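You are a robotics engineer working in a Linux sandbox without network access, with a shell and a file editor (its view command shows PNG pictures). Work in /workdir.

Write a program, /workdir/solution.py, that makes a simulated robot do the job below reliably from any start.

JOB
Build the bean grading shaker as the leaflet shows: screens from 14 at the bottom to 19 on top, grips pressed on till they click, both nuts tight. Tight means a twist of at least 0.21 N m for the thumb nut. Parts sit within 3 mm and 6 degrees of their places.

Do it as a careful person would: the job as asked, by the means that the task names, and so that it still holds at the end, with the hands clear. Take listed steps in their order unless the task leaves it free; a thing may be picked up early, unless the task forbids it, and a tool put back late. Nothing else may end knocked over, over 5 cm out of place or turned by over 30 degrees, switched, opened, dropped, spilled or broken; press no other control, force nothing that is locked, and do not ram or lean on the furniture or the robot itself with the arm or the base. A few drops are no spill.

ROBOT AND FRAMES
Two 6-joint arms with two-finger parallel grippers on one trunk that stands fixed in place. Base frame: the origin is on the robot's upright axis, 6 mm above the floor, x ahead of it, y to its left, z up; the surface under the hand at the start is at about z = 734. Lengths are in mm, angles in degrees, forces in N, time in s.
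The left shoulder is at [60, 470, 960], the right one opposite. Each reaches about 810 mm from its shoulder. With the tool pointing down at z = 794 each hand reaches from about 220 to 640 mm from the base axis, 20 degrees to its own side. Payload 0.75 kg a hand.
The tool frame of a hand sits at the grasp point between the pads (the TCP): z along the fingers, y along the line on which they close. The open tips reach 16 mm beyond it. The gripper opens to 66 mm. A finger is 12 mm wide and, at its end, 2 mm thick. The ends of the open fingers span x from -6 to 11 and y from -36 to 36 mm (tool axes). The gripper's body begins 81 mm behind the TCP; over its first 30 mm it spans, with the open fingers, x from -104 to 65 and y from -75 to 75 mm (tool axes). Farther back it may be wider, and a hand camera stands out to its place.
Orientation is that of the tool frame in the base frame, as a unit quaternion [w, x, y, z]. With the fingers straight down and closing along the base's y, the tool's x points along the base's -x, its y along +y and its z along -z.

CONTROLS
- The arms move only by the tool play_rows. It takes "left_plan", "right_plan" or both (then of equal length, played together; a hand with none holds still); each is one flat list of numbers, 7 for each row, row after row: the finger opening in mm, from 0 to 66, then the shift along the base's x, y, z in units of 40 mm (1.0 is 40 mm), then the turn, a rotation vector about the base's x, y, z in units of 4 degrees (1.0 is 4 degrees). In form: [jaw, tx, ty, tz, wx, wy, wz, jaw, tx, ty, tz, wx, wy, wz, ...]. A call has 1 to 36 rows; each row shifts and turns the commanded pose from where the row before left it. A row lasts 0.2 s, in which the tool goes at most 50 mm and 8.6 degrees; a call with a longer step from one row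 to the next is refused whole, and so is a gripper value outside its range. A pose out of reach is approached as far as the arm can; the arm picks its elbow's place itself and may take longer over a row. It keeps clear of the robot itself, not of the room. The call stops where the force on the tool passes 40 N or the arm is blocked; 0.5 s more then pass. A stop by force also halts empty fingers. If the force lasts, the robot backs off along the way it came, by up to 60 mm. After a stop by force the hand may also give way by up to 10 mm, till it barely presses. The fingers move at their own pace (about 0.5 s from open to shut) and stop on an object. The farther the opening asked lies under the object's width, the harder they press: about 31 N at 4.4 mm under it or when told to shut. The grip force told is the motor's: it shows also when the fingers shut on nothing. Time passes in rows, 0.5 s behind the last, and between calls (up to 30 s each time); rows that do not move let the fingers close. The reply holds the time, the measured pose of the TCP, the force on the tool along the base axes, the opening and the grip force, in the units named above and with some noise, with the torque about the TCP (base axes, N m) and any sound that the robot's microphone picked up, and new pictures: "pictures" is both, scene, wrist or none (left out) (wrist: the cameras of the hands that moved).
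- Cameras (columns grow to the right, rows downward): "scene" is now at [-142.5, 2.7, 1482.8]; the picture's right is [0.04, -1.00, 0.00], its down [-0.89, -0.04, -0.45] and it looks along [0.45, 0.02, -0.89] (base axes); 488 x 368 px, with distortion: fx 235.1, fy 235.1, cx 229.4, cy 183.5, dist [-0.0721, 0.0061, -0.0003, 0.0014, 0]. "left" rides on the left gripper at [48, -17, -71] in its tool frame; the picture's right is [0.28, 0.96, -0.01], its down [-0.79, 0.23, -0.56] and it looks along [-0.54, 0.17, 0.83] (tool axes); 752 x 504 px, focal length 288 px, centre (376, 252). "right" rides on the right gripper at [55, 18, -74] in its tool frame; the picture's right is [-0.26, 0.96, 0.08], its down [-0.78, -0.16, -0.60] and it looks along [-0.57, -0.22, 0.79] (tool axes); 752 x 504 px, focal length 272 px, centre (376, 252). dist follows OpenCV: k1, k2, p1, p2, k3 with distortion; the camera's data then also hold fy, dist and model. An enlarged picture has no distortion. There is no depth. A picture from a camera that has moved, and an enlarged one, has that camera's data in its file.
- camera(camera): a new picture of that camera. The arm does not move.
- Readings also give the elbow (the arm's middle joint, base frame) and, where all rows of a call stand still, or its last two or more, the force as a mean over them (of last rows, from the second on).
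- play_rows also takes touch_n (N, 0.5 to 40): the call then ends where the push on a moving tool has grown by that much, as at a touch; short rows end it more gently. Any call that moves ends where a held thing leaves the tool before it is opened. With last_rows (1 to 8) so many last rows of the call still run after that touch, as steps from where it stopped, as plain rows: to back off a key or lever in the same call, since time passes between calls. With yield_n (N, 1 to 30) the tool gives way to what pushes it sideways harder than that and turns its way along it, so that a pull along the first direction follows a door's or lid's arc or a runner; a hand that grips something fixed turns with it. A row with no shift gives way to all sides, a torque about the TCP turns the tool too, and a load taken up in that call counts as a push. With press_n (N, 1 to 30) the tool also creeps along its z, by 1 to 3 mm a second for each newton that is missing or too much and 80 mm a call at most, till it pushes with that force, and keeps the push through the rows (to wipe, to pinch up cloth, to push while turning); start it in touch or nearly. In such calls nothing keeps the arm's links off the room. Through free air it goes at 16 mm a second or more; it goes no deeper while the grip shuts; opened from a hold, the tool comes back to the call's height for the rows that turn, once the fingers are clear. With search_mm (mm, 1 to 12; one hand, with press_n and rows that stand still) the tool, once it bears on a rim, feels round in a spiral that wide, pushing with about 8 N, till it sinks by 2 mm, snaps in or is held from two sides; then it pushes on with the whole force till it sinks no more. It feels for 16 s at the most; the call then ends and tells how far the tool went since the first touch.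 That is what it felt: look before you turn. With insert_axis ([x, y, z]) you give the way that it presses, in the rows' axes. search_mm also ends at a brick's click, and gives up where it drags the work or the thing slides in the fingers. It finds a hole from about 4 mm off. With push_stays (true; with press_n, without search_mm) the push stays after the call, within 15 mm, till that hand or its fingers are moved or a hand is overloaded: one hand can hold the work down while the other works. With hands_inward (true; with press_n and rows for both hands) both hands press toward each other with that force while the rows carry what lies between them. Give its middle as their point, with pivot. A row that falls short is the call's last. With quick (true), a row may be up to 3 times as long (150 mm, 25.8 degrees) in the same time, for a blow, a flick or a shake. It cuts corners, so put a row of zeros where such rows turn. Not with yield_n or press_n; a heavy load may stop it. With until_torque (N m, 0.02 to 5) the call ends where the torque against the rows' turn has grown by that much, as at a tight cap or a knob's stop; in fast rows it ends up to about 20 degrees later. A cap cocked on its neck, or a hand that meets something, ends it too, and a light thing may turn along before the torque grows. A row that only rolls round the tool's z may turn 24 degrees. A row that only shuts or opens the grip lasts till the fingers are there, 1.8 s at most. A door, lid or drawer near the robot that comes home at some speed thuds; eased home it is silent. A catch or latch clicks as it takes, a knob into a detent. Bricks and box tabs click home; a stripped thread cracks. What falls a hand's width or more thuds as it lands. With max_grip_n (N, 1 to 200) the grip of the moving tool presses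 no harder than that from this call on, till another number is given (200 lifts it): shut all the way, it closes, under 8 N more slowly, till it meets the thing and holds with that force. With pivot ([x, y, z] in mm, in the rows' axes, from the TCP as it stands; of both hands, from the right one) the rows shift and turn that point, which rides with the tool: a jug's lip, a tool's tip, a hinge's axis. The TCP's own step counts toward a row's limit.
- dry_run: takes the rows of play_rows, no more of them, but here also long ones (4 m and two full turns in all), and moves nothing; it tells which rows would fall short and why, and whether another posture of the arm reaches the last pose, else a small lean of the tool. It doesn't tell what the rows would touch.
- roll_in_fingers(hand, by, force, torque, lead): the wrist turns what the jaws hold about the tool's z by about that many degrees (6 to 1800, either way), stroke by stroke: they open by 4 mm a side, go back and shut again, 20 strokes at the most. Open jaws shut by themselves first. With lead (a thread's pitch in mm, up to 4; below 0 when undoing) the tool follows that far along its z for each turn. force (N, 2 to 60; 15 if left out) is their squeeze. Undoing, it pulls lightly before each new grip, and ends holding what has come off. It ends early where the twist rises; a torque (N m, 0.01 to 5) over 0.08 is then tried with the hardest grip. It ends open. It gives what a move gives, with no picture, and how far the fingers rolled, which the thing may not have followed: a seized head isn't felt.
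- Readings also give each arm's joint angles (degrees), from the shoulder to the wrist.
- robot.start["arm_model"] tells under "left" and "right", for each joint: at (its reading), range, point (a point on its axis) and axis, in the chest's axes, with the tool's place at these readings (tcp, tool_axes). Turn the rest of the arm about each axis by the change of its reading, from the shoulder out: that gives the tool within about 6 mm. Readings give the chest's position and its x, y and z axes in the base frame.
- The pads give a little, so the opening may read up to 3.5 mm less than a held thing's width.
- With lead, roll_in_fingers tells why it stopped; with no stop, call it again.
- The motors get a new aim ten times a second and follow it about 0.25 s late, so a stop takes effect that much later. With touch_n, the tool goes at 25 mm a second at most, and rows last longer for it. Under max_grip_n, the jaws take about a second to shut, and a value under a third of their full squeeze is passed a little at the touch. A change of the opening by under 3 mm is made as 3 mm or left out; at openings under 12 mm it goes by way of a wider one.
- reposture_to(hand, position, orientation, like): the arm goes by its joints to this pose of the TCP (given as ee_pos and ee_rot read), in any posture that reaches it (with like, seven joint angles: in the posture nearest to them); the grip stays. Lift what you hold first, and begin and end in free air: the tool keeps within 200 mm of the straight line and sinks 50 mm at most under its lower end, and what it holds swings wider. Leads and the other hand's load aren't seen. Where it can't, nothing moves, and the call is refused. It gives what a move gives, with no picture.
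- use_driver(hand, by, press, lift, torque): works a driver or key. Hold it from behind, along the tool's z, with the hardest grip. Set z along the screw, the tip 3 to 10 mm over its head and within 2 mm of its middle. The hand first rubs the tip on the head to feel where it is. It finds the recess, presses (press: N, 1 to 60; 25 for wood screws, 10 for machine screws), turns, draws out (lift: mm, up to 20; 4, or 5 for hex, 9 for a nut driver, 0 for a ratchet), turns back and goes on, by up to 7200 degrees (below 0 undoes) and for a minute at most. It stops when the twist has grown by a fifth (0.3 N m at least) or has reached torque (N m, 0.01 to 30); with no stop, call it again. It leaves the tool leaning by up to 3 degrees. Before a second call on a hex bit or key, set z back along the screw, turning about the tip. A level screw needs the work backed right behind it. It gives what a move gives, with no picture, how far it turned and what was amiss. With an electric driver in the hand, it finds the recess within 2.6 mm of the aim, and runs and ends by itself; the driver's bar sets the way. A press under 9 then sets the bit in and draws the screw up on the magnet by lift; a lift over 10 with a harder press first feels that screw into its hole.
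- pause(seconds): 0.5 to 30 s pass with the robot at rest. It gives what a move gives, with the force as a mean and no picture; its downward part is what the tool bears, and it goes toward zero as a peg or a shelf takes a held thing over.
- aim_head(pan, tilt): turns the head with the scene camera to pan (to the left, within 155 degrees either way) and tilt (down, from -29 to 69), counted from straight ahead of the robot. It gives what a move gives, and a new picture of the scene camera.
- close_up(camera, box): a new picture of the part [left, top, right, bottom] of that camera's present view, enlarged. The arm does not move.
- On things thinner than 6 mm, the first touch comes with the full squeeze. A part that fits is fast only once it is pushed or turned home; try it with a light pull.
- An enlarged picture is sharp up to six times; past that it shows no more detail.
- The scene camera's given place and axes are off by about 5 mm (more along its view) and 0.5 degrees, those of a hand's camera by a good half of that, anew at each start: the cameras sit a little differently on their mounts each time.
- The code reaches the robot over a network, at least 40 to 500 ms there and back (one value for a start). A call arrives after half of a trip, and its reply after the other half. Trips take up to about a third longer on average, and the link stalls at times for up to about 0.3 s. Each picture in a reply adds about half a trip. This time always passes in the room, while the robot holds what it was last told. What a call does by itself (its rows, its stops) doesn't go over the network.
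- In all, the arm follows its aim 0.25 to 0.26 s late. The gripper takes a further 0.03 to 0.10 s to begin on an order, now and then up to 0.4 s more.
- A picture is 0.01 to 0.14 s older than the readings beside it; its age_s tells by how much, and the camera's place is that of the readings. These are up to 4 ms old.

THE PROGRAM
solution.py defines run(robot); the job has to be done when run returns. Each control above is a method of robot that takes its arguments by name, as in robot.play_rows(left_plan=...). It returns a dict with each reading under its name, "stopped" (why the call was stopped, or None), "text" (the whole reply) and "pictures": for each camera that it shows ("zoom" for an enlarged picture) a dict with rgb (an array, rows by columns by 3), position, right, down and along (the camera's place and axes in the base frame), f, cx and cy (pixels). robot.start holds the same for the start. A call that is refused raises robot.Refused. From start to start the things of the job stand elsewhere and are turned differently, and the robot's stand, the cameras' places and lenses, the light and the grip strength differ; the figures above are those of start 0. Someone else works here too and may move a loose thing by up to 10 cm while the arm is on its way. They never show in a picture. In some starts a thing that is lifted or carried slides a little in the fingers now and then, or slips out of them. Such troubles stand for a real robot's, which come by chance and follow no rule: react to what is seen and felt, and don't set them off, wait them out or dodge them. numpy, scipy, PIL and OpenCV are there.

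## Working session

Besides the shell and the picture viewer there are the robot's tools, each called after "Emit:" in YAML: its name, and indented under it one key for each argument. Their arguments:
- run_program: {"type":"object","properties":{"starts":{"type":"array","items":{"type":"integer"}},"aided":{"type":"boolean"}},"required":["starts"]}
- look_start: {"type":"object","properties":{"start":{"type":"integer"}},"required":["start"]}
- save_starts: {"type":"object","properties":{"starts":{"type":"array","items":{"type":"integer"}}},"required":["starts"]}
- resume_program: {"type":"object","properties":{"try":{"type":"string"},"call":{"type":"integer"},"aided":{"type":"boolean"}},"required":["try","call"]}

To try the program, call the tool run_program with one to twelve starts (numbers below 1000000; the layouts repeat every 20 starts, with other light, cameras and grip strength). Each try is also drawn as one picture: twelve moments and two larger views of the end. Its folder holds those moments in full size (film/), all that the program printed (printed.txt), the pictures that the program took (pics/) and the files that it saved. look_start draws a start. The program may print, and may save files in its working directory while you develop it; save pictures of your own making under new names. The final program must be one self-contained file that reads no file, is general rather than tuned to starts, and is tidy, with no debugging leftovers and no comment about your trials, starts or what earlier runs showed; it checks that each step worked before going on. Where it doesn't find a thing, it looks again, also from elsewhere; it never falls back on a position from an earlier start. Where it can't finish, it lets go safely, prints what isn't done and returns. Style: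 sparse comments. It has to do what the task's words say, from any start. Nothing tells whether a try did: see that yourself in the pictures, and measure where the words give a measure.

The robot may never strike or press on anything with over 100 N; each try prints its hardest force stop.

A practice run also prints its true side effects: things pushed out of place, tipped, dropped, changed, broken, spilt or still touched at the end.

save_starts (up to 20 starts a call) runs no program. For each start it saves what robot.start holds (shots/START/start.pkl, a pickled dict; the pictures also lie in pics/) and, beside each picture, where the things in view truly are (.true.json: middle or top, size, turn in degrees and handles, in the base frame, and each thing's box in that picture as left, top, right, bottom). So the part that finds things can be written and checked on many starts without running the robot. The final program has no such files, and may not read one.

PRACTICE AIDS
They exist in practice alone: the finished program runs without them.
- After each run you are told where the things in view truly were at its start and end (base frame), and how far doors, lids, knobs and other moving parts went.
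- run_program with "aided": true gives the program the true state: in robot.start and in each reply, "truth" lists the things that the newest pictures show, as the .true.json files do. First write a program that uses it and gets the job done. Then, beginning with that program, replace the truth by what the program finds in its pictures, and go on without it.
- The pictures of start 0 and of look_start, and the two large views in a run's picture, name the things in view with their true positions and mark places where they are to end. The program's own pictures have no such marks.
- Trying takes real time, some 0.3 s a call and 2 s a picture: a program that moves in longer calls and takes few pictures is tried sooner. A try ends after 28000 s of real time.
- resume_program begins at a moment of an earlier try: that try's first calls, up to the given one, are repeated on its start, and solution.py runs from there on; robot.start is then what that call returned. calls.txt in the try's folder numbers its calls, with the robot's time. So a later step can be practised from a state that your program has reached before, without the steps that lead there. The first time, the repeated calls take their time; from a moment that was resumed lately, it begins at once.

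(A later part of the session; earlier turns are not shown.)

```bash
cd /workdir && cat exp/dev.py exp/trace.py exp/full.py; cat exp/sum.sh mk.sh exp/ed.py; cat src/e_find.py
```

```text
import pickle,time,traceback,copy,os
np.set_printoptions(precision=2,suppress=True,linewidth=190)
def draw(view,bodies,others,k=2,spacing=4):
    im=cv2.resize(view.rgb[...,::-1],None,fx=k,fy=k,interpolation=cv2.INTER_CUBIC)
    for b in bodies:
        P,uv,n=outline(view,b,others,spacing)
        for u in uv: cv2.circle(im,tuple(int(v) for v in ((u+.5)*k-.5)*16),12,(255,0,255),-1,cv2.LINE_AA,4)
    return im
def extra(r):
    return [l for l in r['text'].split('\n') if not l.startswith(('left_','right_','chest','head pan','time','left joints','right joints'))]
def f1(v,n=1): return '['+' '.join(f'{x:.{n}f}' for x in np.ravel(v))+']'

import builtins
LOG=open('log.txt','w'); BRIEF=[]
def log(*a): builtins.print(*a,file=LOG,flush=True)
def f1(v,n=1): return ('['+' '.join(f'{x:.{n}f}' for x in np.ravel(v))+']').replace('-0.0 ','0 ').replace('0.0 ','0 ') if n!=1 else '['+' '.join('0' if abs(x)<.05 else f'{x:.1f}' for x in np.ravel(v))+']'
TRUTH=[]
def true(name,p):
    ts=sorted([t for t in TRUTH if name in t['name']],key=lambda t:norm(np.array(t['centre'])-p))
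    return f"{f1(ts[0]['centre'],0)} yaw {ts[0]['yaw']} tilt {ts[0]['tilt']}" if ts else '?'
class Spy:
    def __init__(s,r,n=0): s.r=r; s.n=n; s.start=r.start; s.Refused=r.Refused; s.t=0; s.pics=0
    def __getattr__(s,k):
        if k.startswith('__'): raise AttributeError(k)
        def f(**kw):
            try: out=getattr(s.r,k)(**kw)
            except s.Refused as e: log('REFUSED',k,e); raise
            s.n+=1; s.t=out.get('time',s.t); s.pics+=len(out.get('pictures',()))
            if out.get('truth') and out.get('pictures'): TRUTH[:]=out['truth']
            e=[l for l in extra(out) if not l.startswith(('Picture','picture','done','Done','ok'))] if k not in('camera','close_up') else []
            if e: log(f'#{s.n} NOTE {k}',[x[:70] for x in e],*([[out.get(a+b) for b in ('_gripper_width','_ee_pos')] for a in SHOULDER if a+'_plan' in kw] if out['stopped'] else []))
            return out
        return f
J=[None]; T00=time.time(); VIEWS=[]
def wrap_(cls,name,after=None,before=None):
    old=getattr(cls,name)
    def new(self,*a,**k):
        if before: before(self,*a,**k)
        out=old(self,*a,**k)
        if after: after(self,out,*a,**k)
        return out
    setattr(cls,name,new)
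def stamp(): return f'#{J[0].robot.n}'
def rel(A,B): return f1(B[:3,3]-A[:3,3])+f1(deg(rotvec(B[:3,:3]@A[:3,:3].T)))
def t_init(s,*a):
    Exception.__init__(s,*a); log(stamp(),'TROUBLE',str(a[0])[:70],'<'+'<'.join([f.name for f in traceback.extract_stack()[::-1] if f.name not in('new','t_init')][:5]))
Trouble.__init__=t_init
def gc0(c):
    import sys
    if not isinstance(sys.exc_info()[1],Trouble): log('TROUBLE ERROR',traceback.format_exc())
wrap_(Job,'get_clear',None,gc0)
wrap_(Cell,'__init__',None,lambda c,r:(J.__setitem__(0,c),setattr(c,'robot',r)))
wrap_(Cell,'hand_view',lambda c,v,*a,**k:VIEWS.append(v)); wrap_(Cell,'enlarge',lambda c,v,*a,**k:VIEWS.append(v))
PRE={}
def at_seat(c,part):
    seats=[s for s in c.seats if s.name==part.name and norm((s.p-part.p)[:2])<30]
    return ['SEAT',f1(part.p-seats[0].p),f1(deg(part.T[:2,2]))] if seats else []
def dump(c,part,arm=None):
    ims=[cv2.resize(draw(v,c.parts,c.parts,1,6),(int(v.size[0]*504/v.size[1]),504)) for v in VIEWS]
    if not ims: return
    cv2.imwrite(f'o{c.robot.n:04d}.jpg',np.hstack(ims),[1,90])
    pickle.dump(dict(scale=c.scale,pre=PRE,parts=[(p.kind,p.name,p.colour,p.T) for p in c.parts],i=c.parts.index(part),links=[(l.T,[s.corners for s in l.shapes]) for l in c.links],side=arm and arm.side,q=arm and arm.q,
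        views=[(cv2.imencode('.png',v.rgb)[1],v.f,v.centre,v.T) for v in VIEWS]),open(f'o{c.robot.n:04d}.pkl','wb'))
def m0(c,arm,part,*a,**k): VIEWS.clear(); PRE.update(tool=arm.tool.T,part=part.local,base=c.base.T,world=[(p.kind,p.name,p.colour,p.T) for p in c.parts])
def m1(c,out,arm,part,*a,**k):
    P0=PRE['part'] if part.parent is None else part.parent.T@PRE['part']
    log(stamp(),f'see {out:.2f} tool',rel(PRE['tool'],arm.tool.T),'part',rel(P0,part.T),'base',f1((c.base.p-PRE['base'][:3,3])[:2]),*at_seat(c,part),true('nut',part.middle) if part.kind=='nut' and TRUTH else '')
    if out<.9 or len(VIEWS)>1: dump(c,part,arm)
wrap_(Cell,'measure',m1,m0)
def si1(c,out,part,seat):
    log(stamp(),'SITS',out,*at_seat(c,part),[round(support([(v,part)],c.parts,1.8)[0],2).item() for v in VIEWS if support([(v,part)],c.parts,1.8)[1]],true('',part.middle)); dump(c,part)
wrap_(Job,'sits',si1,lambda *a:VIEWS.clear())
wrap_(Cell,'overview',lambda c,v:PRE.update(ov=None) or OV.__setitem__(0,v)); OV=[None]
def r1(c,out):
    new=[(p.name,f1(p.p,0),round(deg(np.arccos(p.T[2,2].clip(-1,1))))) for p in c.parts if p not in RV]; gone=[p.name for p in RV if p not in c.parts]; VIEWS.clear()
    if new or gone or norm(c.base.p-PRE['b'])>1:
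        log(stamp(),'REVIEW gone',gone,'new',new,'base',f1(c.base.p-PRE['b'])); cv2.imwrite(f'r{c.robot.n:04d}.jpg',draw(OV[0],c.parts,c.parts,1,5),[1,92])
RV=[]
wrap_(Cell,'review',r1,lambda c:(RV.__setitem__(slice(None),c.parts),PRE.update(b=c.base.p)))
def f_after(a,out,path,pace=25,free=True,push=0,**k):
    if not free: log(stamp(),' push',push,'miss',rel(a.place(path[-1]),a.tool.T),'F',f1(a.force,0),f't6 {a.moment@a.tool.T[:3,2]/a.tool.T[2,2]:.2f}','w',a.width)
wrap_(Arm,'follow',f_after)
def s0(a,*x,**k): PRE['n']=a.robot.n
def s1(a,out,T,within=1,*x,**k):
    if within<1.3 and a.robot.n>PRE['n']: log(stamp(),' settle',a.robot.n-PRE['n'],rel(T,a.tool.T),'q',f1(deg(a.q),0),f'b {abs(deg(a.bias)).max():.1f}')
wrap_(Arm,'settle',s1,s0)
wrap_(Arm,'grip',lambda a,o,w,*k: w==0 and log(stamp(),' shut',a.width,a.reply[a.side+'_finger_force']))
def lean_of(G): return f'{deg(np.arccos(-G[2,2]))*np.sign(-G[2,0]):.0f}'
wrap_(Job,'pick',None,lambda c,a,p,G,*x:log(stamp(),'PICK',f1(p.p[:2],0),a.side[0],lean_of(G)))
wrap_(Planner,'sweep',lambda c,o,*a:log(stamp(),'SWEEP',o[0].side[0],lean_of(o[1]),len(o[2])))
def save(c,seat):
    log(stamp(),'STEP',c.seats.index(seat),seat.name,f'(t{c.robot.t:.0f} w{time.time()-T00:.0f} pics {c.robot.pics} base {f1(c.base.p[:2])})')
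    v=c.first[0]
    pickle.dump(dict(n=c.robot.n,scale=c.scale,parts=[(p.kind,p.name,p.colour,p.T,p.parent is not None) for p in c.parts],seats=[c.parts.index(s.part) if s.part else -1 for s in c.seats],head=c.head.T,whole=dict(c.whole),clutter=(c.clutter,c.uneven),
        first=(cv2.imencode('.jpg',v.rgb,[1,97])[1],v.f,v.centre,c.first[1]),
        arms=[dict(aim=a.aim,error=a.error,jaw=a.jaw,bias=a.bias,mount=a.mount,reply={k:v for k,v in a.reply.items() if k!='pictures'},sightings=[(q,v.T,C) for q,v,C in a.sightings]) for a in c.arms],start=dict(c.robot.start)),open(f'step{c.seats.index(seat)}.pkl','wb'))
wrap_(Job,'mount',None,save)
def restore(robot,path):
    d=pickle.load(open(path,'rb'))
    class Fake:
        start=d['start']; Refused=KeyError
        def reposture_to(s,**k): return s.start
    c=Job(Fake()); c.robot=Spy(robot or Fake(),d['n']); c.robot.start=d['start']; c.scale=d['scale']; c.head=Frame(d['head']); c.whole=d['whole']; c.clutter,c.uneven=d['clutter']
    c.parts=[Part(k,n,col,c.scale,T) for k,n,col,T,_ in d['parts']]; c.base=[p for p in c.parts if p.kind=='base'][0]; c.seats=seats_on(c.base)
    if 'first' in d:
        im,f,ce,pl=d['first']; c.first=(View(dict(rgb=cv2.imdecode(im,1),f=f,cx=ce[0]+.5,cy=ce[1]+.5),c.head),pl)
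    for s,i in zip(c.seats,d['seats']):
        if i>=0: s.part=c.parts[i]; s.part.attach(c.base)
    for a,e in zip(c.arms,d['arms']):
        a.robot=c.robot; a.aim,a.error,a.jaw,a.bias=e['aim'],e['error'],e['jaw'],e['bias']; a.sightings=[(q,Frame(T),C) for q,T,C in e['sightings']]; a.calibrate(); a.read(e['reply'])
    return c
def sv1(c,out):
    log(stamp(),'SURVEY',len(c.parts),f'scale {c.scale:.4f}',[len(a.sightings) for a in c.arms]); cv2.imwrite('survey.jpg',draw(c.first[0],c.parts,c.parts,1,5),[1,92])
wrap_(Job,'survey',sv1)
_run=run
def run(robot):
    _run(Spy(robot)); c=J[0]
    log(stamp(),'END',sum(bool(s.part) for s in c.seats),f'(t{c.robot.t:.0f} w{time.time()-T00:.0f})')
    if c.base: cv2.imwrite('end.jpg',c.enlarge(c.base.middle,330).rgb[...,::-1])
for d in "$@"; do echo "== $d"; grep -E "STEP|TROUBLE|PICK|NOTE|REFUSED|REVIEW|SITS False|SWEEP|SURVEY|END|Error" $d/log.txt | grep -v "heard: snap" | sed -E 's/^(#[0-9]+) STEP ([0-9]+).*/|\2\1/; s/^#[0-9]+ PICK \[[^]]*\] //; s/NOTE play_rows //' | cut -c1-170 | tr '\n' ' '; echo; done
cat src/*.py exp/dev.py exp/trace.py exp/$1.py > solution.py && python3 -m py_compile solution.py
def sub(path,*pairs):
    s=open(path).read()
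    for a,b in zip(pairs[::2],pairs[1::2]):
        assert s.count(a)==1,(path,a,s.count(a))
        s=s.replace(a,b)
    open(path,'w').write(s)
def between(path,a,b,new):
    s=open(path).read(); i=s.index(a); j=s.index(b,i) if b else len(s)
    open(path,'w').write(s[:i]+new+s[j:])


# ---------------------------------------------------------------- finding the parts

def stitch(views, f=950.):
    """One picture from several enlargements by the same camera."""
    low = np.min([-v.centre / v.f for v in views], 0) * f
    size = (np.max([(v.size - v.centre) / v.f for v in views], 0) * f - low).astype(int)
    total = np.zeros((size[1], size[0], 4), np.float32)
    for v in views:
        ramps = [np.minimum(np.arange(n) + .1, n - .9 - np.arange(n)).clip(0, 40) for n in v.size[::-1]]
        weight = np.outer(*ramps)[..., None] ** 2
        M = np.c_[np.eye(2) * f / v.f, -v.centre * f / v.f - low]
        total += cv2.warpAffine(np.dstack([v.rgb * weight, weight]).astype(np.float32), M, tuple(size.tolist()),
                                borderMode=cv2.BORDER_REPLICATE)
    rgb = (total[..., :3] / total[..., 3:] + .5).astype(np.uint8)
    return View({'rgb': rgb, 'f': f, 'cx': .5 - low[0], 'cy': .5 - low[1]}, views[0].parent)


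HUES = {'red': (-30, 23, .36), 'yellow': (27, 70, .38), 'green': (90, 175, .21), 'blue': (190, 255, .27),
        'wood': (-5, 42, .14)}


def coloured(rgb, grey, colour):
    """Which pixels have the named colour, judged against the grey of the table."""
    hsv = cv2.cvtColor((rgb / grey).astype(np.float32).reshape(1, -1, 3), cv2.COLOR_RGB2HSV)
    hue, saturation, value = hsv.reshape(rgb.shape).T
    if colour == 'dark':
        return ((value < .66) & (saturation < .45)).T
    if colour == 'pale':
        return ((value > .45) & (saturation < .3)).T
    low, high, least = HUES[colour]
    return (((hue - low) % 360 < high - low) & (saturation > least)).T


def table_spots(step, far=780):
    return np.array(list(product(np.arange(200, far, step), np.arange(-600, 540, step), [TABLE])))


def table_grey(view):
    spots = table_spots(15)
    spots = spots[np.all(np.abs(spots[:, :2] - [470, -30]) < [200, 300], 1)]
    seen = unhidden(view, spots, [])
    return np.median(view.colours(view.project(spots[seen] if seen.any() else spots)), 0)


def likeness(view, grey, part, others):
    """How well the colours at the part's place agree with the part, from 0 to 1."""
    def sample(points):
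        P = apply(part.T, points * part.scale)
        P = P[unhidden(view, P, [part, *others])]
        return view.colours(view.project(P)) if len(P) > 3 else None

    skin, mark = SKINS[part.kind]
    skin = sample(skin)
    if skin is None:
        return 0.0
    share = coloured(skin, grey, part.colour).mean()
    mark = None if mark is None or part.T[2, 2] < .7 else sample(mark)
    if mark is not None:
        share *= np.interp(np.median(mark.max(1)) / np.percentile(skin.max(1), 70), [.6, .85], [1, 0])
    floor = sample(rings(*[(r, 9.5) for r in range(22, 38, 2)])) if part.kind in ('screen', 'pan') else None
    if floor is not None:
        low, high = np.percentile(floor.mean(1), [12, 80])
        share *= (low < .7 * high) == (part.kind == 'screen')
    return share


def scan(view, grey, part, others, fallen):
    """The resting poses whose outline and colour suit the picture best."""
    spots = table_spots(4 if part.radius > 20 else 2.5)
    skin = SKINS[part.kind][0][::5] if part.radius > 20 else rings((6, 14))[::4]
    uv = view.project(spots[:, None] + skin * part.scale).round().astype(int).clip(0, view.size - 1)
    hits = coloured(view.smooth, grey, part.colour)[uv[..., 1], uv[..., 0]]
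    spots = spots[(hits.mean(1) > .45) & view.inside(view.project(spots))]
    for other in others:
        spots = spots[other.footing(spots) > .7 * part.radius]
    found, cells = [], (spots[:, :2] // 160) @ [100, 1]
    for cell in np.unique(cells):
        here = spots[cells == cell]
        middle = here.mean(0)
        for rest in part.rests(fallen):
            part.T = shifted(rest, middle)
            P, _, normal = outline(view, part, [], {'base': 20, 'bar': 12}.get(part.kind, 3 + part.radius / 8))
            if len(P) > 10:
                score = view.nearness(view.project(P + (here - middle)[:, None]), normal, 3).mean(1)
                found += [(score[i], shifted(rest, here[i])) for i in peaks(score, here, 3)]
    found.sort(key=lambda item: -item[0])
    ends = np.array([apply(T, [(0, 0, 0), (0, 0, part.height)]).ravel() for _, T in found])
    return [found[i][1] for i in peaks(np.array([score for score, _ in found]), ends, 10)]


def peaks(score, places, count):
    score, out = score.copy(), []
    while len(out) < count and np.any(score > 0):
        out.append(np.argmax(score))
        score[norm(places - places[out[-1]], axis=1) < 14] = 0
    return out


def find(view, part, others, fallen=False, foreign=lambda part: False):
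    """Puts the part where the picture shows it; returns how sure that is, from 0 to 1."""
    grey, best = table_grey(view), (0.0, part.T)
    for T in scan(view, grey, part, others, fallen):
        part.T = T
        if likeness(view, grey, part, others) < .25:
            continue
        fit([(view, part)], [part.sliding(4, 6)], others, (5, 2.5), 3)
        T = part.T
        if foreign(part):
            continue
        if part.radius > 20:
            fit([(view, part)], [Free(part, 8, 0)], others, (4, 2.5), 3)
        share, count = support([(view, part)], others)
        best = max(best, (share * min(1, count / 25) * min(1, likeness(view, grey, part, others) / .78), T),
                   key=lambda item: item[0])
    part.T = best[1]
    return best[0]


def clutter(view, parts):
    """Points on all else that stands there, as tall as the picture lets it be, and the spots that aren't bare table."""
    def morph(mask, how, size):
        return cv2.morphologyEx(mask.astype(np.uint8), how, cv2.getStructuringElement(cv2.MORPH_ELLIPSE, (size, size)))

    def fill(mask, uv, value):
        cv2.fillConvexPoly(mask, cv2.convexHull(np.int32(uv)), value)

    plain = coloured(view.smooth, table_grey(view), 'pale')
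    edges = view.edge_map.min(0) < 1
    _, labels, stats, _ = cv2.connectedComponentsWithStats(morph(plain & ~edges, cv2.MORPH_ERODE, 7))
    table, wider, known = np.zeros((3, *plain.shape), np.uint8)
    top = np.argwhere(labels == 1 + np.argmax(stats[1:, 4]))[:, ::-1]
    fill(table, top, 1)
    fill(wider, np.vstack([top, top * [0, 1], top * [.85, 0]]), 1)
    for part in sorted(parts, key=lambda p: p.kind == 'bar'):
        ribs = part.kind == 'bar' and part.parent is None
        for shape in part.shapes[:1] if ribs else part.shapes:
            fill(known, view.project(apply(part.T, shape.cloud(5) * ([1.3, 3.5, 1] if ribs else 1))), 1 + ribs)
    unknown = morph(known, cv2.MORPH_DILATE, 11) == 0
    busy = morph(morph(edges & unknown, cv2.MORPH_CLOSE, 27) & unknown, cv2.MORPH_OPEN, 15)
    spots = table_spots(9, 850)
    grid = spots.reshape(len(np.unique(spots[:, 0])), -1, 1, 3) + np.arange(0, 290, 9)[:, None] * Z
    u, v = np.moveaxis(view.project(grid).round().astype(int).clip(0, view.size - 1), -1, 0)
    filled = np.cumprod(busy[v, u], 2) * morph(wider, cv2.MORPH_ERODE, 15)[v, u][..., :1]
    apart = np.min([part.footing(spots) for part in parts], 0).reshape(*grid.shape[:2], 1)
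    filled = binary_opening(filled * (apart > 30), np.ones((2, 2, 3)))
    uneven = (table == 0) | (busy > 0) | (known == 2) | (unknown & ~plain)
    return grid[filled & ~binary_erosion(filled, border_value=1)], grid[:, :, 0][uneven[v, u][..., 0]]
```

```bash
cd /workdir && cat src/a_kin.py src/b_vision.py
```

```text
from contextlib import suppress
from functools import cached_property
from itertools import product, takewhile

import cv2
import numpy as np
from scipy.ndimage import binary_erosion, binary_opening
from scipy.sparse.csgraph import dijkstra
from scipy.spatial import ConvexHull, KDTree
from scipy.spatial.distance import cdist
from scipy.spatial.transform import Rotation

X, Y, Z = np.eye(3)
rad, deg = np.radians, np.degrees
norm, inv = np.linalg.norm, np.linalg.inv


def unit(v):
    v = np.asarray(v, float)
    return v / np.maximum(norm(v, axis=-1, keepdims=True), 1e-12)


def rot(vec):
    return Rotation.from_rotvec(vec).as_matrix()


def rotvec(R):
    return Rotation.from_matrix(R[:3, :3]).as_rotvec()


def pose(p=(0, 0, 0), R=None):
    T = np.eye(4)
    T[:3, 3] = p
    if R is not None:
        T[:3, :3] = R
    return T


def apply(T, P):
    return np.asarray(P, float) @ T[:3, :3].T + T[:3, 3]


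def rz(a):
    c, s = np.cos(a), np.sin(a)
    return np.array([[c, -s, 0], [s, c, 0], [0, 0, 1]])


def ry(a):
    c, s = np.cos(a), np.sin(a)
    return np.array([[c, 0, s], [0, 1, 0], [-s, 0, c]])


DOWN = ry(np.pi)


def wrap(a):
    return (a + np.pi) % (2 * np.pi) - np.pi


def blend(A, B, t):
    return pose(A[:3, 3] + t * (B[:3, 3] - A[:3, 3]), rot(t * rotvec(B[:3, :3] @ A[:3, :3].T)) @ A[:3, :3])


def gap(A, B):
    """Distance in mm and angle in degrees between two poses."""
    return norm(A[:3, 3] - B[:3, 3]), deg(norm(rotvec(A[:3, :3] @ B[:3, :3].T)))


def shifted(T, d):
    return pose(T[:3, 3] + d, T[:3, :3])


UPPER, FORE, HAND, CRANK = 305.85, 300.0, 199.85, rad(11.227)
Q_MIN, Q_MAX = rad([-110, -80, 24, -130, 12, -175]), rad([110, 72, 160, 130, 126, 175])
SHOULDER = {'left': np.array([60., 470, 960]), 'right': np.array([60., -470, 960])}


def chain(side, q):
    """Elbow, wrist, tool pose and joint axes for six joint angles."""
    A = rz(q[0])
    B = A @ ry(q[1] + q[2])
    C = B @ rz(q[3]) @ ry(q[4])
    elbow = SHOULDER[side] + UPPER * (A @ ry(q[1] + CRANK))[:, 2]
    wrist = elbow + FORE * B[:, 2]
    axes = np.array([Z, A[:, 1], A[:, 1], B[:, 2], C[:, 1], C[:, 2]])
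    return elbow, wrist, pose(wrist + HAND * C[:, 2], C @ rz(q[5])), axes


def forward(side, q):
    return chain(side, q)[2]


def jacobian(side, q):
    elbow, wrist, T, axes = chain(side, q)
    points = np.array([SHOULDER[side], SHOULDER[side], elbow, wrist, wrist, wrist])
    return np.vstack([np.cross(axes, T[:3, 3] - points).T, axes.T])


def carry(frame, about):
    """Turns a small world motion about one pose's origin into a motion in another pose's axes."""
    R, d = frame[:3, :3].T, frame[:3, 3] - about[:3, 3]
    return np.block([[R, R @ np.cross(np.eye(3), d).T], [0 * R, R]])


def allowed(q, margin):
    return bool(np.all((q > Q_MIN + rad(margin)) & (q < Q_MAX - rad(margin))))


def inverse(side, T, margin=0.0):
    """Joint angles with the elbow up and the wrist unflipped; with a margin, None where they are out of range."""
    w = T[:3, 3] - HAND * T[:3, 2] - SHOULDER[side]
    bend = np.arccos(np.clip((w @ w - UPPER ** 2 - FORE ** 2) / (2 * UPPER * FORE), -1, 1))
    q0 = np.arctan2(w[1], w[0])
    q1 = np.arctan2(np.hypot(w[0], w[1]), w[2]) - np.arctan2(FORE * np.sin(bend), UPPER + FORE * np.cos(bend)) - CRANK
    q2 = bend + CRANK
    M = (rz(q0) @ ry(q1 + q2)).T @ T[:3, :3]
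    q = np.array([q0, q1, q2, np.arctan2(M[1, 2], M[0, 2]), np.arccos(np.clip(M[2, 2], -1, 1)),
                  np.arctan2(M[2, 1], -M[2, 0])])
    return q if margin is None or allowed(q, margin) else None

# ---------------------------------------------------------------- shapes and edge fitting

def along(a, b, step):
    n = max(1, int(norm(b - a) / step))
    t = (np.arange(n)[:, None] + .5) / n
    return a + t * (b - a), np.tile(unit(b - a), (n, 1))


class Lathe:
    """A solid of revolution; profile rows are (radius, height, makes a visible crease)."""

    def __init__(self, profile, x=0.0):
        self.profile = np.array(profile, float)
        self.at = np.array([x, 0, 0.])
        r, z = self.profile[:, :2].T
        self.middle = self.at + Z * (z.min() + z.max()) / 2
        self.reach = np.hypot(r.max(), np.ptp(z) / 2)

    def edges(self, eye, step):
        out = []
        e = eye - self.at
        for r, z, crease in self.profile:
            if crease:
                a = np.linspace(0, 2 * np.pi, max(10, int(2 * np.pi * r / step)), endpoint=False)
                c, s = np.cos(a), np.sin(a)
                out.append((self.at + np.c_[r * c, r * s, z + 0 * a], np.c_[-s, c, 0 * a]))
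        for (r0, z0, _), (r1, z1, _) in zip(self.profile, self.profile[1:]):
            if z1 - z0 < .3 * step:
                continue
            c = (r0 + (r1 - r0) / (z1 - z0) * (e[2] - z0)) / max(np.hypot(e[0], e[1]), 1e-6)
            for sign in (-1, 1) if abs(c) < .97 else ():
                a = np.arctan2(e[1], e[0]) + sign * np.arccos(c)
                u = np.array([np.cos(a), np.sin(a), 0])
                out.append(along(self.at + r0 * u + z0 * Z, self.at + r1 * u + z1 * Z, step))
        return out

    def blocks(self, P, D, grow):
        P = P - self.at
        hit = np.zeros(len(P), bool)
        least = .5 / norm(D, axis=1)
        with np.errstate(all='ignore'):
            for (r0, z0, _), (r1, z1, _) in zip(self.profile, self.profile[1:]):
                if z0 == z1:
                    t = (z0 - P[:, 2]) / D[:, 2]
                    r = norm(P[:, :2] + t[:, None] * D[:, :2], axis=1)
                    hit |= (t > least) & (t < 1) & (r > min(r0, r1)) & (r < max(r0, r1))
                    continue
                k = (r1 - r0) / (z1 - z0)
                r = r0 + k * (P[:, 2] - z0) + np.sign(z1 - z0) * grow
                a = D[:, 0] ** 2 + D[:, 1] ** 2 - (k * D[:, 2]) ** 2
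                b = P[:, 0] * D[:, 0] + P[:, 1] * D[:, 1] - r * k * D[:, 2]
                root = np.sqrt(b * b - a * (P[:, 0] ** 2 + P[:, 1] ** 2 - r * r))
                for t in ((-b - root) / a, (-b + root) / a):
                    z = P[:, 2] + t * D[:, 2]
                    hit |= (t > least) & (t < 1) & (z > min(z0, z1)) & (z < max(z0, z1))
        return hit

    def cloud(self, step):
        out = [np.zeros((0, 3))]
        for a, b in zip(self.profile, self.profile[1:]):
            if b[1] > a[1]:
                for r, z in np.linspace(a[:2], b[:2], 2 + int((b[1] - a[1]) / step))[int(a[1] > 0):]:
                    t = np.linspace(0, 2 * np.pi, max(6, int(2 * np.pi * r / step)), endpoint=False)
                    out.append(self.at + np.c_[r * np.cos(t), r * np.sin(t), z + 0 * t])
        return np.vstack(out)


class Hull:
    """A convex solid; lines are its visible edges as pairs of corner numbers."""

    def __init__(self, corners, lines=()):
        self.corners = np.array(corners, float)
        self.lines = lines
        self.planes = np.unique(ConvexHull(self.corners).equations.round(5), axis=0)
        self.middle = (self.corners.min(0) + self.corners.max(0)) / 2
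        self.reach = norm(self.corners - self.middle, axis=1).max()

    def edges(self, eye, step):
        return [along(self.corners[i], self.corners[j], step) for i, j in self.lines]

    def distance(self, P):
        return (P @ self.planes[:, :3].T + self.planes[:, 3]).max(1)

    def blocks(self, P, D, grow):
        if self.distance(P[:1] + D[:1])[0] < 8:
            return np.zeros(len(P), bool)
        d = P @ self.planes[:, :3].T + self.planes[:, 3] - grow
        v = D @ self.planes[:, :3].T + 1e-12
        t = -d / v
        return np.where(v < 0, t, 0).max(1).clip(0) < np.where(v > 0, t, 1).min(1).clip(None, 1)

    def cloud(self, step):
        return np.vstack([self.corners] + [P for P, _ in self.edges(None, step)])


BOX_LINES = [(i, i + k) for i in range(8) for k in (1, 2, 4) if not i & k]


def box(xs, ys, zs, lines=()):
    return Hull([(x, y, z) for x in xs for y in ys for z in zs], lines)


class Frame:
    def __init__(self, T, parent=None, shapes=(), name=''):
        self.local, self.parent, self.shapes, self.name = T, parent, shapes, name

    @property
    def T(self):
        return self.local if self.parent is None else self.parent.T @ self.local

    @T.setter
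    def T(self, T):
        self.local = T if self.parent is None else inv(self.parent.T) @ T

    @property
    def p(self):
        return self.T[:3, 3].copy()

    def attach(self, parent):
        T = self.T
        self.parent = parent
        self.T = T

    def rides_on(self, other):
        return self is other or (self.parent is not None and self.parent.rides_on(other))


class View(Frame):
    """A picture, fixed to the frame of its camera."""

    def __init__(self, picture, camera, blockers=()):
        super().__init__(np.eye(4), camera)
        self.blockers = blockers
        self.rgb = np.ascontiguousarray(picture['rgb'])
        self.smooth = cv2.GaussianBlur(self.rgb.astype(np.float32), (0, 0), .7)
        self.f = float(picture['f'])
        self.centre = np.array([picture['cx'] - .5, picture['cy'] - .5], np.float32)
        self.size = np.array(self.rgb.shape[1::-1])

    def freeze(self):
        """Keeps the picture where it was taken when the robot moves on."""
        self.attach(None)
        self.blockers = [Frame(inv(self.T) @ b.T, self, b.shapes) for b in self.blockers]
        return self

    def pixels(self, C):
        return self.f * C[..., :2] / np.maximum(C[..., 2:], 1) + self.centre

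    def project(self, P):
        return self.pixels(apply(inv(self.T), P))

    def inside(self, uv, border=3):
        return np.all((uv > border) & (uv < self.size - 1 - border), axis=-1)

    def on_level(self, uv, z):
        d = (np.asarray(uv, float) - self.centre) / self.f
        d = np.concatenate([d, np.ones_like(d[..., :1])], -1) @ self.T[:3, :3].T
        return self.p + d * ((z - self.p[2]) / d[..., 2:])

    def colours(self, uv):
        uv = np.asarray(uv, np.float32)
        flat = uv.reshape(-1, uv.shape[-2], 2)
        out = cv2.remap(self.smooth, flat, None, cv2.INTER_LINEAR, borderMode=cv2.BORDER_REPLICATE)
        return out.reshape(*uv.shape[:-1], 3)

    @cached_property
    def edge_map(self):
        """How far each pixel is from an edge, for eight edge directions."""
        root = np.sqrt(self.smooth + 12) * 22
        gx, gy = cv2.Sobel(root, -1, 1, 0) / 8, cv2.Sobel(root, -1, 0, 1) / 8
        best = np.argmax(gx * gx + gy * gy, 2)[..., None]
        gx, gy = np.take_along_axis(gx, best, 2)[..., 0], np.take_along_axis(gy, best, 2)[..., 0]
        low = max(1.5, 2.5 * np.median(np.hypot(gx, gy)))
        edge = cv2.Canny((gx * 50).astype(np.int16), (gy * 50).astype(np.int16), 50 * low, 90 * low, None, True) > 0
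        angle = np.arctan2(gy, gx)
        masks = [edge & (np.abs(np.sin(angle - k * np.pi / 8)) < .33) for k in range(8)]
        return np.array([cv2.distanceTransform((~m).astype(np.uint8), cv2.DIST_L2, 3) for m in masks])

    def nearness(self, uv, normal, spread):
        way = np.round(np.arctan2(normal[:, 1], normal[:, 0]) * 8 / np.pi).astype(int) % 8
        u, v = (uv[..., 0] + .5).astype(np.int32), (uv[..., 1] + .5).astype(np.int32)
        uc, vc = u.clip(0, self.size[0] - 1), v.clip(0, self.size[1] - 1)
        return np.where((u == uc) & (v == vc), 1 / (1 + (self.edge_map[way, vc, uc] / spread) ** 2), .35)


def unhidden(view, P, bodies):
    eye = view.p
    ok = view.inside(view.project(P)) & ((P - eye) @ view.T[:3, 2] > 15)
    for body in dict.fromkeys([*bodies, *view.blockers]) if ok.any() else ():
        back = inv(body.T)
        Q = apply(back, P)
        D = apply(back, eye) - Q
        for s in body.shapes:
            t = (np.sum((s.middle - Q) * D, 1) / np.sum(D * D, 1)).clip(0, 1)
            near = np.flatnonzero(ok & (norm(Q + t[:, None] * D - s.middle, axis=1) < s.reach + 1))
            if len(near):
                ok[near] = ~s.blocks(Q[near], D[near], -.03)
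    return ok


def outline(view, body, others, spacing):
    """The body's unhidden edge points in the world, with their pixels and normals in the picture."""
    T = body.T
    e = apply(inv(T), view.p)
    lines = [line for s in body.shapes for line in s.edges(e, max(.6, spacing * norm(e - s.middle) / view.f))]
    P = apply(T, np.vstack([a for a, _ in lines]))
    ok = unhidden(view, P, [body, *others])
    P, tangent = P[ok], np.vstack([b for _, b in lines])[ok] @ T[:3, :3].T
    uv = view.project(P)
    return P, uv, unit((view.project(P + .1 * tangent) - uv)[:, ::-1] * [1, -1])


def edge_candidates(view, uv, normal, reach, keep=5):
    """Offsets along each normal at which the colour changes, and how clearly."""
    s = np.arange(-reach - 1.5, reach + 1.6, .5)
    line = uv[:, None] + s[:, None] * normal[:, None]
    side = (normal[:, ::-1] * [1, -1])[:, None]
    c = sum(view.colours(line + k * side) for k in (-1.3, 0, 1.3)) / 3
    g = norm(c[:, 2:] - c[:, :-2], axis=2)
    clear = g * np.sqrt(130 / (c[:, 1:-1].mean(2) + 20))
    lo, mid, hi = g[:, :-2], g[:, 1:-1], g[:, 2:]
    peak = (mid > lo) & (mid >= hi)
    offset = s[2:-2] + .25 * (lo - hi) / np.minimum(lo - 2 * mid + hi, -1e-6) * peak
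    strength = np.where(peak, (clear[:, 1:-1] - 2.5).clip(0), 0)
    best = np.argsort(-strength, 1)[:, :keep]
    strength = np.take_along_axis(strength, best, 1)
    return np.take_along_axis(offset, best, 1), strength / (strength + 6)


class Free:
    """A frame that a fit may move, with its spread in mm and degrees along the axes of `about`."""

    def __init__(self, frame, mm, degrees, about=None):
        self.frame, self.first = frame, frame.local
        self.offset = np.eye(4) if about is None else inv(frame.T) @ about
        self.sigma = np.r_[np.ones(3) * mm, rad(np.ones(3) * degrees)] + 1e-6
        self.x = np.zeros(6)

    def set(self, x):
        self.x = x
        self.frame.local = self.first @ self.offset @ pose(x[:3], rot(x[3:])) @ inv(self.offset)

    def sign(self, view, body):
        return int(body.rides_on(self.frame)) - int(view.rides_on(self.frame))

    def slopes(self, P, g):
        A = self.frame.T @ self.offset
        R = A[:3, :3] @ rot(-self.x[3:])
        return np.c_[g @ R, np.cross(P - A[:3, 3], g) @ R]


def fit(pairs, frees, others, reaches=(6, 2.5), spacing=4):
    """Moves the free frames till the bodies' edges lie on the pictures' edges; returns their covariance."""
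    prior = 1 / np.concatenate([f.sigma for f in frees]) ** 2
    H = np.diag(prior)
    for reach in reaches:
        seen = []
        for view, body in pairs:
            P, uv, n = outline(view, body, others, spacing)
            if len(P):
                offset, strength = edge_candidates(view, uv, n, reach)
                strength /= 1 + len(P) * (.04 * view.f / norm(P.mean(0) - view.p)) ** 2
                seen.append((view, body, apply(inv(body.T), P), n, np.sum(uv * n, 1)[:, None] + offset, strength))
        for width in np.geomspace(reach * .6, max(.5, reach * .2), 5):
            x = np.concatenate([f.x for f in frees])
            H, b = np.diag(prior), -prior * x
            for view, body, local, n, targets, strength in seen:
                P, V = apply(body.T, local), view.T
                C = apply(inv(V), P)
                miss = targets - np.sum(view.pixels(C) * n, 1)[:, None]
                weight = strength / (1 + (miss / width) ** 2 / 2) ** 2
                pick = np.argmax(weight, 1)[:, None]
                miss, weight = np.take_along_axis(miss, pick, 1)[:, 0], np.take_along_axis(weight, pick, 1)[:, 0]
                depth = np.maximum(C[:, 2:], 10)
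                g = (np.c_[n, -np.sum(n * C[:, :2] / depth, 1)] * view.f / depth) @ V[:3, :3].T
                signs = [f.sign(view, body) for f in frees]
                columns = np.flatnonzero(np.repeat(signs, 6))
                if len(columns):
                    J = np.hstack([s * f.slopes(P, g) for s, f in zip(signs, frees) if s])
                    H[np.ix_(columns, columns)] += J.T @ (J * weight[:, None])
                    b[columns] += J.T @ (weight * miss)
            for f, part in zip(frees, (x + np.linalg.solve(H, b)).reshape(-1, 6)):
                f.set(part)
    return np.linalg.inv(H)


def support(pairs, others, within=1.3):
    """The share of the expected edge points that the pictures confirm, and their number."""
    good = []
    for view, body in pairs:
        P, uv, n = outline(view, body, others, 3)
        if len(P):
            offset, strength = edge_candidates(view, uv, n, within + 1, 2)
            good.append(((np.abs(offset) < within) & (strength > .2)).any(1))
    good = np.concatenate(good) if good else np.zeros(0)
    return (good.mean() if len(good) else 0.0), len(good)


def search(pairs, free, others, tries=3000, points=260, seed=0):
    """A coarse search over one frame's whole spread, by annealed sampling."""
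    rng = np.random.default_rng(seed)
    free.set(np.zeros(6))
    A = free.frame.T @ free.offset
    groups = {}
    for view, body in pairs:
        if free.sign(view, body):
            P, _, n = outline(view, body, others, 4)
            groups.setdefault((view, free.sign(view, body)), []).append(np.c_[apply(inv(A), P), n])
    groups = {key: np.vstack(rows) for key, rows in groups.items()}
    total = sum(len(rows) for rows in groups.values())
    if total < 8:
        return 0.0
    groups = {key: rows[rng.random(len(rows)) < points / total].astype(np.float32) for key, rows in groups.items()}
    total = sum(len(rows) for rows in groups.values())
    x = rng.normal(size=(tries, 6)) * free.sigma
    x[0] = 0
    for spread in (10, 7, 5, 3.5, 2.5, 1.8, 1.5):
        R = rot(x[:, 3:])
        score = np.zeros(len(x))
        for (view, sign), rows in groups.items():
            M = inv(view.T) @ A
            turn = R if sign > 0 else R.transpose(0, 2, 1)
            move = x[:, :3] if sign > 0 else -np.einsum('kij,kj->ki', turn, x[:, :3])
            C = rows[:, :3] @ (M[:3, :3] @ turn).transpose(0, 2, 1).astype(np.float32)
            C += apply(M, move)[:, None].astype(np.float32)
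            score += view.nearness(view.pixels(C), rows[:, 3:], spread).sum(1) / total
        score -= .002 * np.sum((x / free.sigma) ** 2, 1)
        order = np.argsort(-score)
        best, top = x[order[0]], score[order[0]]
        elite = x[order[:tries // 40]]
        a, b, c = rng.integers(len(elite), size=(3, tries // 2))
        x = elite[a] + (elite[b] - elite[c]) * rng.uniform(0, .6, (len(a), 1))
        x = np.vstack([elite, x + rng.normal(size=x.shape) * free.sigma * .012 * spread])
    free.set(best)
    return top
```

```bash
cd /workdir && sed -n '/STEP 13/,$p' runs/022_start22/log.txt | cut -c1-200 | head -90
```

```text
#584 STEP 13 thumb nut (t859 w869 pics 248 base [409.5 32.7])
#584 PICK [579 405] l 24
#586 see 1.00 tool [-0.1 -0.1 0.6][0.6 -0.1 0] part [0.2 0.5 0][0 0 0] base [0 0] [572 403 745] yaw -104.0 tilt 0
#588 see 1.00 tool [0.2 0.1 -0.3][0.2 -0.1 0] part [-0.1 0.1 0][0 0 -0.1] base [0 0] [572 403 745] yaw -104.0 tilt 0
#589  push 0 miss [0.4 -0.2 2.2][0.1 -0.1 -0.1] F [-13 4 4] t6 0.01 w 46.3
#590  push 0 miss [-1.5 0 -0.2][0.1 0.3 -0.1] F [-9 2 4] t6 0.06 w 46.3
#591  settle 1 [0.6 -0.4 1.6][-0.2 0.1 -0.1] q [-17 48 78 30 57 -103] b 0.2
#592  shut 26.4 33.4
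#594 see 0.99 tool [0 0 0][0 0 0] part [2.6 0.2 0.8][-0.4 -0.7 0] base [0 0] [574 403 798] yaw -104.0 tilt 1
#597 see 0.99 tool [0.3 0.2 -0.9][-0.1 0 -0.1] part [0.2 -0.1 -0.2][0.1 -0.2 0] base [-0.1 0.1] SEAT [0.6 1.5 39.1] [0.2 -0.3] [402 99 1058] yaw 148.0 tilt 1
#602 see 0.88 tool [0 -0.2 -0.3][0 0 0.1] part [-0.1 0.1 0.1][0.1 0.1 0] base [-0.1 -0.1] SEAT [0 0.3 17.8] [0.1 -0.1] [401 97 1036] yaw 148.0 tilt 1
#603  settle 1 [0.2 -0.5 0.9][0 -0.1 0.2] q [-50 13 79 7 65 -12] b 0.1
#604  push 0 miss [0.5 -0.8 3.3][-0.3 -0.4 0] F [6 -7 9] t6 0.06 w 26.3
#605  push 0 miss [0.1 -0.2 2.6][-0.2 -0.2 -0.1] F [1 -2 7] t6 -0.03 w 26.3
#608 see 0.89 tool [0.4 0.4 -0.1][-0.1 0.1 -0.1] part [-0.4 0.3 0.1][1.2 0.8 0] base [0.2 0.2] SEAT [-0.1 0.2 6.6] [0.7 -0.9] [401 97 1025] yaw 149.0 tilt 0
#609  push 3 miss [-0.1 0.3 -0.4][0 -0.3 -0.2] F [-10 8 -3] t6 -0.10 w 26.2
#611 SWEEP l 0 16
#614 see 0.96 tool [0.2 0.6 -0.5][-0.1 -0.2 -0.1] part [-0.2 -0.1 0][0.5 0.4 0] base [-0.1 0] SEAT [-0.1 0.2 6.4] [0.1 -0.5] [401 97 1025] yaw 100.0 tilt 0
#616 see 0.99 tool [0.1 -0.2 -0.5][0 0 0] part [-0.2 0 -0.2][0 -0.1 0] base [-0.1 0.1] SEAT [-0.2 0 6.2] [-0.1 0] [401 97 1025] yaw 100.0 tilt 0
#617  shut 26.5 32.7
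#618  push 2 miss [0.9 -0.3 -1.3][0 -0.2 0.3] F [9 -11 8] t6 0.06 w 26.5
#621 see 0.99 tool [0 -0.1 0][0.1 0 0] part [-0.2 0 -0.5][0 -0.1 0] base [0 0.1] SEAT [-0.2 0 5.7] [-0.1 0] [401 97 1025] yaw -50.0 tilt 0
#623  settle 2 [0.7 -0.2 1.7][-0.1 -0.3 0.1] q [-48 33 45 2 101 1] b 0.1
#624  shut 26.5 32.7
#625  push 2 miss [0 0 1.5][-0.1 0 0.1] F [11 -14 13] t6 0.08 w 26.5
#628 see 0.99 tool [0 -0.1 0][0 0 0] part [-0.1 0 -0.4][0 -0.1 0] base [0 0] SEAT [-0.1 0 5.3] [-0.1 0] [401 97 1024] yaw 159.0 tilt 0
#629  shut 26.5 33.1
#630  push 2 miss [-0.1 -0.3 1.9][-0.2 -0.3 0.3] F [-2 2 -0] t6 0.03 w 26.5
#633 see 0.99 tool [0 0.1 0.2][-0.1 0.1 0] part [-0.2 0 -0.5][0 -0.1 0] base [-0.1 -0.1] SEAT [-0.2 0 4.8] [-0.1 0] [401 97 1024] yaw 10.0 tilt 0
#634  shut 26.5 33.0
#635  push 2 miss [0.4 -0.3 -0.6][0.2 0.1 0.4] F [-4 5 0] t6 -0.00 w 26.5
#638 see 0.98 tool [0 0 -0.2][0.1 -0.1 0] part [-0.3 0 -0.7][0 -0.1 0] base [0.1 0.1] SEAT [-0.3 0 4.2] [-0.1 0] [401 97 1023] yaw -141.0 tilt 0
#639  shut 26.5 33.2
#640  push 2 miss [0 -0.1 -1.6][0.2 0.2 0.2] F [5 -6 5] t6 0.05 w 26.5
#643 see 0.98 tool [0 0 -0.1][0 0 0] part [-0.3 0.1 -0.6][-0.1 -0.1 0] base [0 0] SEAT [-0.3 0.1 3.6] [-0.1 0.1] [401 97 1023] yaw 69.0 tilt 0
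#644  shut 26.5 33.1
#645  push 2 miss [-0.6 0.1 0.2][0.1 0 0.2] F [4 -5 5] t6 -0.00 w 26.5
#649 see 0.99 tool [0 0.1 0.5][0 0.1 0] part [-0.2 0.1 -0.3][0 0.1 0] base [-0.1 0] SEAT [-0.2 0.1 3.2] [0.1 0] [401 97 1022] yaw -81.0 tilt 0
#650  settle 1 [0.6 0 -0.6][0.1 0 0] q [-48 34 46 2 101 1] b 0.2
#651  shut 26.5 33.1
#652  push 2 miss [-0.7 0.1 -0.8][0.2 0 0.3] F [1 -1 -4] t6 0.04 w 26.5
#655 see 0.99 tool [0.1 -0.1 -0.3][0 0 0] part [-0.2 0.1 -0.5][-0.1 -0.1 0] base [-0.1 0] SEAT [-0.2 0.1 2.8] [-0.1 0.1] [401 97 1022] yaw 129.0 tilt 0
#656  shut 26.5 33.3
#657  push 2 miss [0.3 0.1 0.7][0.2 0 0.4] F [12 -14 11] t6 0.04 w 26.5
#660 see 0.99 tool [-0.1 0.1 0][0 -0.1 0] part [-0.2 0.1 -0.4][0 -0.1 0] base [0.1 0] SEAT [-0.2 0.1 2.3] [-0.1 0] [401 97 1021] yaw -21.0 tilt 0
#661  shut 26.5 32.6
#662  push 2 miss [-0.3 0.1 1.5][-0.1 -0.2 0.4] F [7 -8 7] t6 0.09 w 26.5
#665 see 0.99 tool [0 -0.1 -0.1][0 0 0] part [-0.3 0.1 -0.7][0 -0.1 0] base [0 0] SEAT [-0.3 0.1 1.7] [-0.1 0] [401 97 1021] yaw -171.0 tilt 0
#666  shut 26.5 33.4
#667  push 2 miss [-0.6 0.3 1.3][-0.1 -0.1 0.1] F [2 -4 3] t6 0.06 w 26.5
#670 see 0.98 tool [0.1 0 0][0 0 0] part [-0.3 0 -0.6][0 -0.1 0] base [-0.1 0] SEAT [-0.3 0 1.1] [-0.1 0] [401 97 1020] yaw 39.0 tilt 0
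#671  shut 26.5 32.7
#672  push 2 miss [-0.2 0.3 1.5][-0.2 -0.2 0.2] F [-7 6 -0] t6 0.01 w 26.5
#675 see 0.99 tool [-0.1 -0.1 0][0 0 0] part [-0.4 0 -0.7][0 -0.1 0] base [0.1 0.1] SEAT [-0.4 0 0.4] [-0.1 0] [401 97 1019] yaw -112.0 tilt 0
#676  shut 26.5 33.2
#677  push 2 miss [-0.6 0 1.2][-0.2 -0.1 0] F [-0 -0 0] t6 0.02 w 26.5
#680 see 0.94 tool [-0.1 0 -0.1][0 0.1 0] part [-0.3 0 -0.6][-0.1 0 0] base [0 0] SEAT [-0.3 0 -0.3] [0 0.1] [401 97 1019] yaw 97.0 tilt 0
#681  shut 26.5 32.9
#682  push 2 miss [0 -0.1 0.5][-0.1 0 0.3] F [12 -13 11] t6 0.06 w 26.5
#685 see 0.99 tool [0.2 0 -0.3][0 0 0] part [-0.3 0.1 -0.5][-0.1 -0.1 0] base [-0.1 0] SEAT [-0.3 0.1 -0.8] [-0.1 0.1] [401 97 1018] yaw -53.0 tilt 0
#686  shut 26.5 32.9
#687  push 2 miss [0.5 -2.4 1.1][-0.7 -0.5 0.4] F [4 -6 3] t6 0.20 w 24.4
#690 see 0.96 tool [-0.7 -0.6 0.4][0 -0.1 -0.3] part [-0.2 0 -0.2][-0.1 0 0] base [0.4 0.2] SEAT [-0.2 0 -1.1] [0 0.1] [401 98 1018] yaw -119.0 tilt 0
#692  settle 2 [1.7 -1.1 0.6][-0.1 -0.2 0.2] q [-48 34 47 2 100 1] b 0.2
#693  shut 26.0 32.9
#694 NOTE play_rows ['stopped in row 20 (left hand): the held thing left the tool; the comma'] [0.0, [409.7, 109.0, 1030.2]]
#695 TROUBLE stopped in row 20 (left hand): the held thing left the tool; the comma <play<follow<screw<bring<mount
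#699 SITS True SEAT [-0.4 2.1 -4.3] [-0.7 0.3] [0.93] [391 100 1018] yaw -117.0 tilt 0
#705 REVIEW gone [] new [] base [-1.9 1.8 0]
#705 PICK [403 103] l -24
#708 see 0.98 tool [0.7 0.1 -1.2][-0.1 0 0.1] part [-4.1 -1.2 0][0 0 -2.0] base [0.5 -0.4] SEAT [-0.1 -0.3 -4.3] [-0.6 0.4] [391 100 1018] yaw -117.0 tilt 0
#710 see 0.98 tool [0.1 -0.2 0.2][0 0.1 0] part [0 -0.2 0][0 0 -4.8] base [0 0] SEAT [0 -0.4 -4.3] [-0.6 0.4] [391 100 1018] yaw -117.0 tilt 0
#712  push 0 miss [-0.2 0.3 0.5][0 -0.1 -0.1] F [1 -3 5] t6 -0.01 w 46.0
#713  push 0 miss [0.4 0.3 1.0][0 -0.1 0.1] F [1 -1 5] t6 0.00 w 46.0
#714  settle 1 [-0.3 0.7 -0.7][-0.1 -0.1 0] q [-54 12 85 16 62 147] b 0.3
#715  shut 26.5 33.1
#716 NOTE play_rows ['stopped in row 5 (left hand): the held thing left the tool; the comman'] [0.0, [388.1, 100.7, 1067.4]]
#717 TROUBLE stopped in row 5 (left hand): the held thing left the tool; the comman <play<follow<leave<pick<bring
#721 SITS False SEAT [0.1 -0.5 7.9] [-0.1 -0.8] [0.17] [388 113 1018] yaw -117.0 tilt 0
#727 REVIEW gone ['thumb nut'] new [('thumb nut', '[663 199 751]', 90)] base [-1.5 13.5 0]
#727 TROUBLE the thumb nut cannot be reached <bring<mount<run<run<<module>
#727 SITS False [] [385 149 779] yaw 59.0 tilt 0
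#733 TROUBLE the thumb nut cannot be reached <bring<mount<run<run<<module>
#733 SITS False [] [385 149 779] yaw 59.0 tilt 0
#739 TROUBLE the thumb nut cannot be reached <bring<mount<run<run<<module>
#739 SITS False [] [385 149 779] yaw 59.0 tilt 0
#745 TROUBLE the thumb nut cannot be reached <bring<mount<run<run<<module>
#745 SITS False [] [385 149 779] yaw 59.0 tilt 0
#751 TROUBLE the thumb nut cannot be reached <bring<mount<run<run<<module>
#751 SITS False [] [385 149 779] yaw 59.0 tilt 0
```

```bash
cd /workdir && ls runs | tr '\n' ' '; echo; grep -l until_torque exp/*.py /tmp/src_v1/* runs/*/calls.txt 2>/dev/null; grep -h -i "torque" runs/*/log.txt runs/*/printed.txt 2>/dev/null | cut -c1-220 | head -30
```

```text
002_start0 003_start0 004_start0 004_start1 005_start0 005_start1 005_start13 006_start20 007_start10 007_start11 007_start2 007_start3 007_start4 007_start5 007_start6 007_start7 007_start8 007_start9 008_start12 008_start13 008_start14 008_start15 008_start16 008_start17 008_start18 008_start19 008_start20 008_start21 009_start20 010_start20 011_start20 012_start20 012_start21 013_start20 014_start20 015_start20 016_start21 017_start21 017_start7 018_start7 019_start13 019_start20 019_start21 019_start7 020_start21 021_start21 022_start22 022_start26 022_start34 
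```

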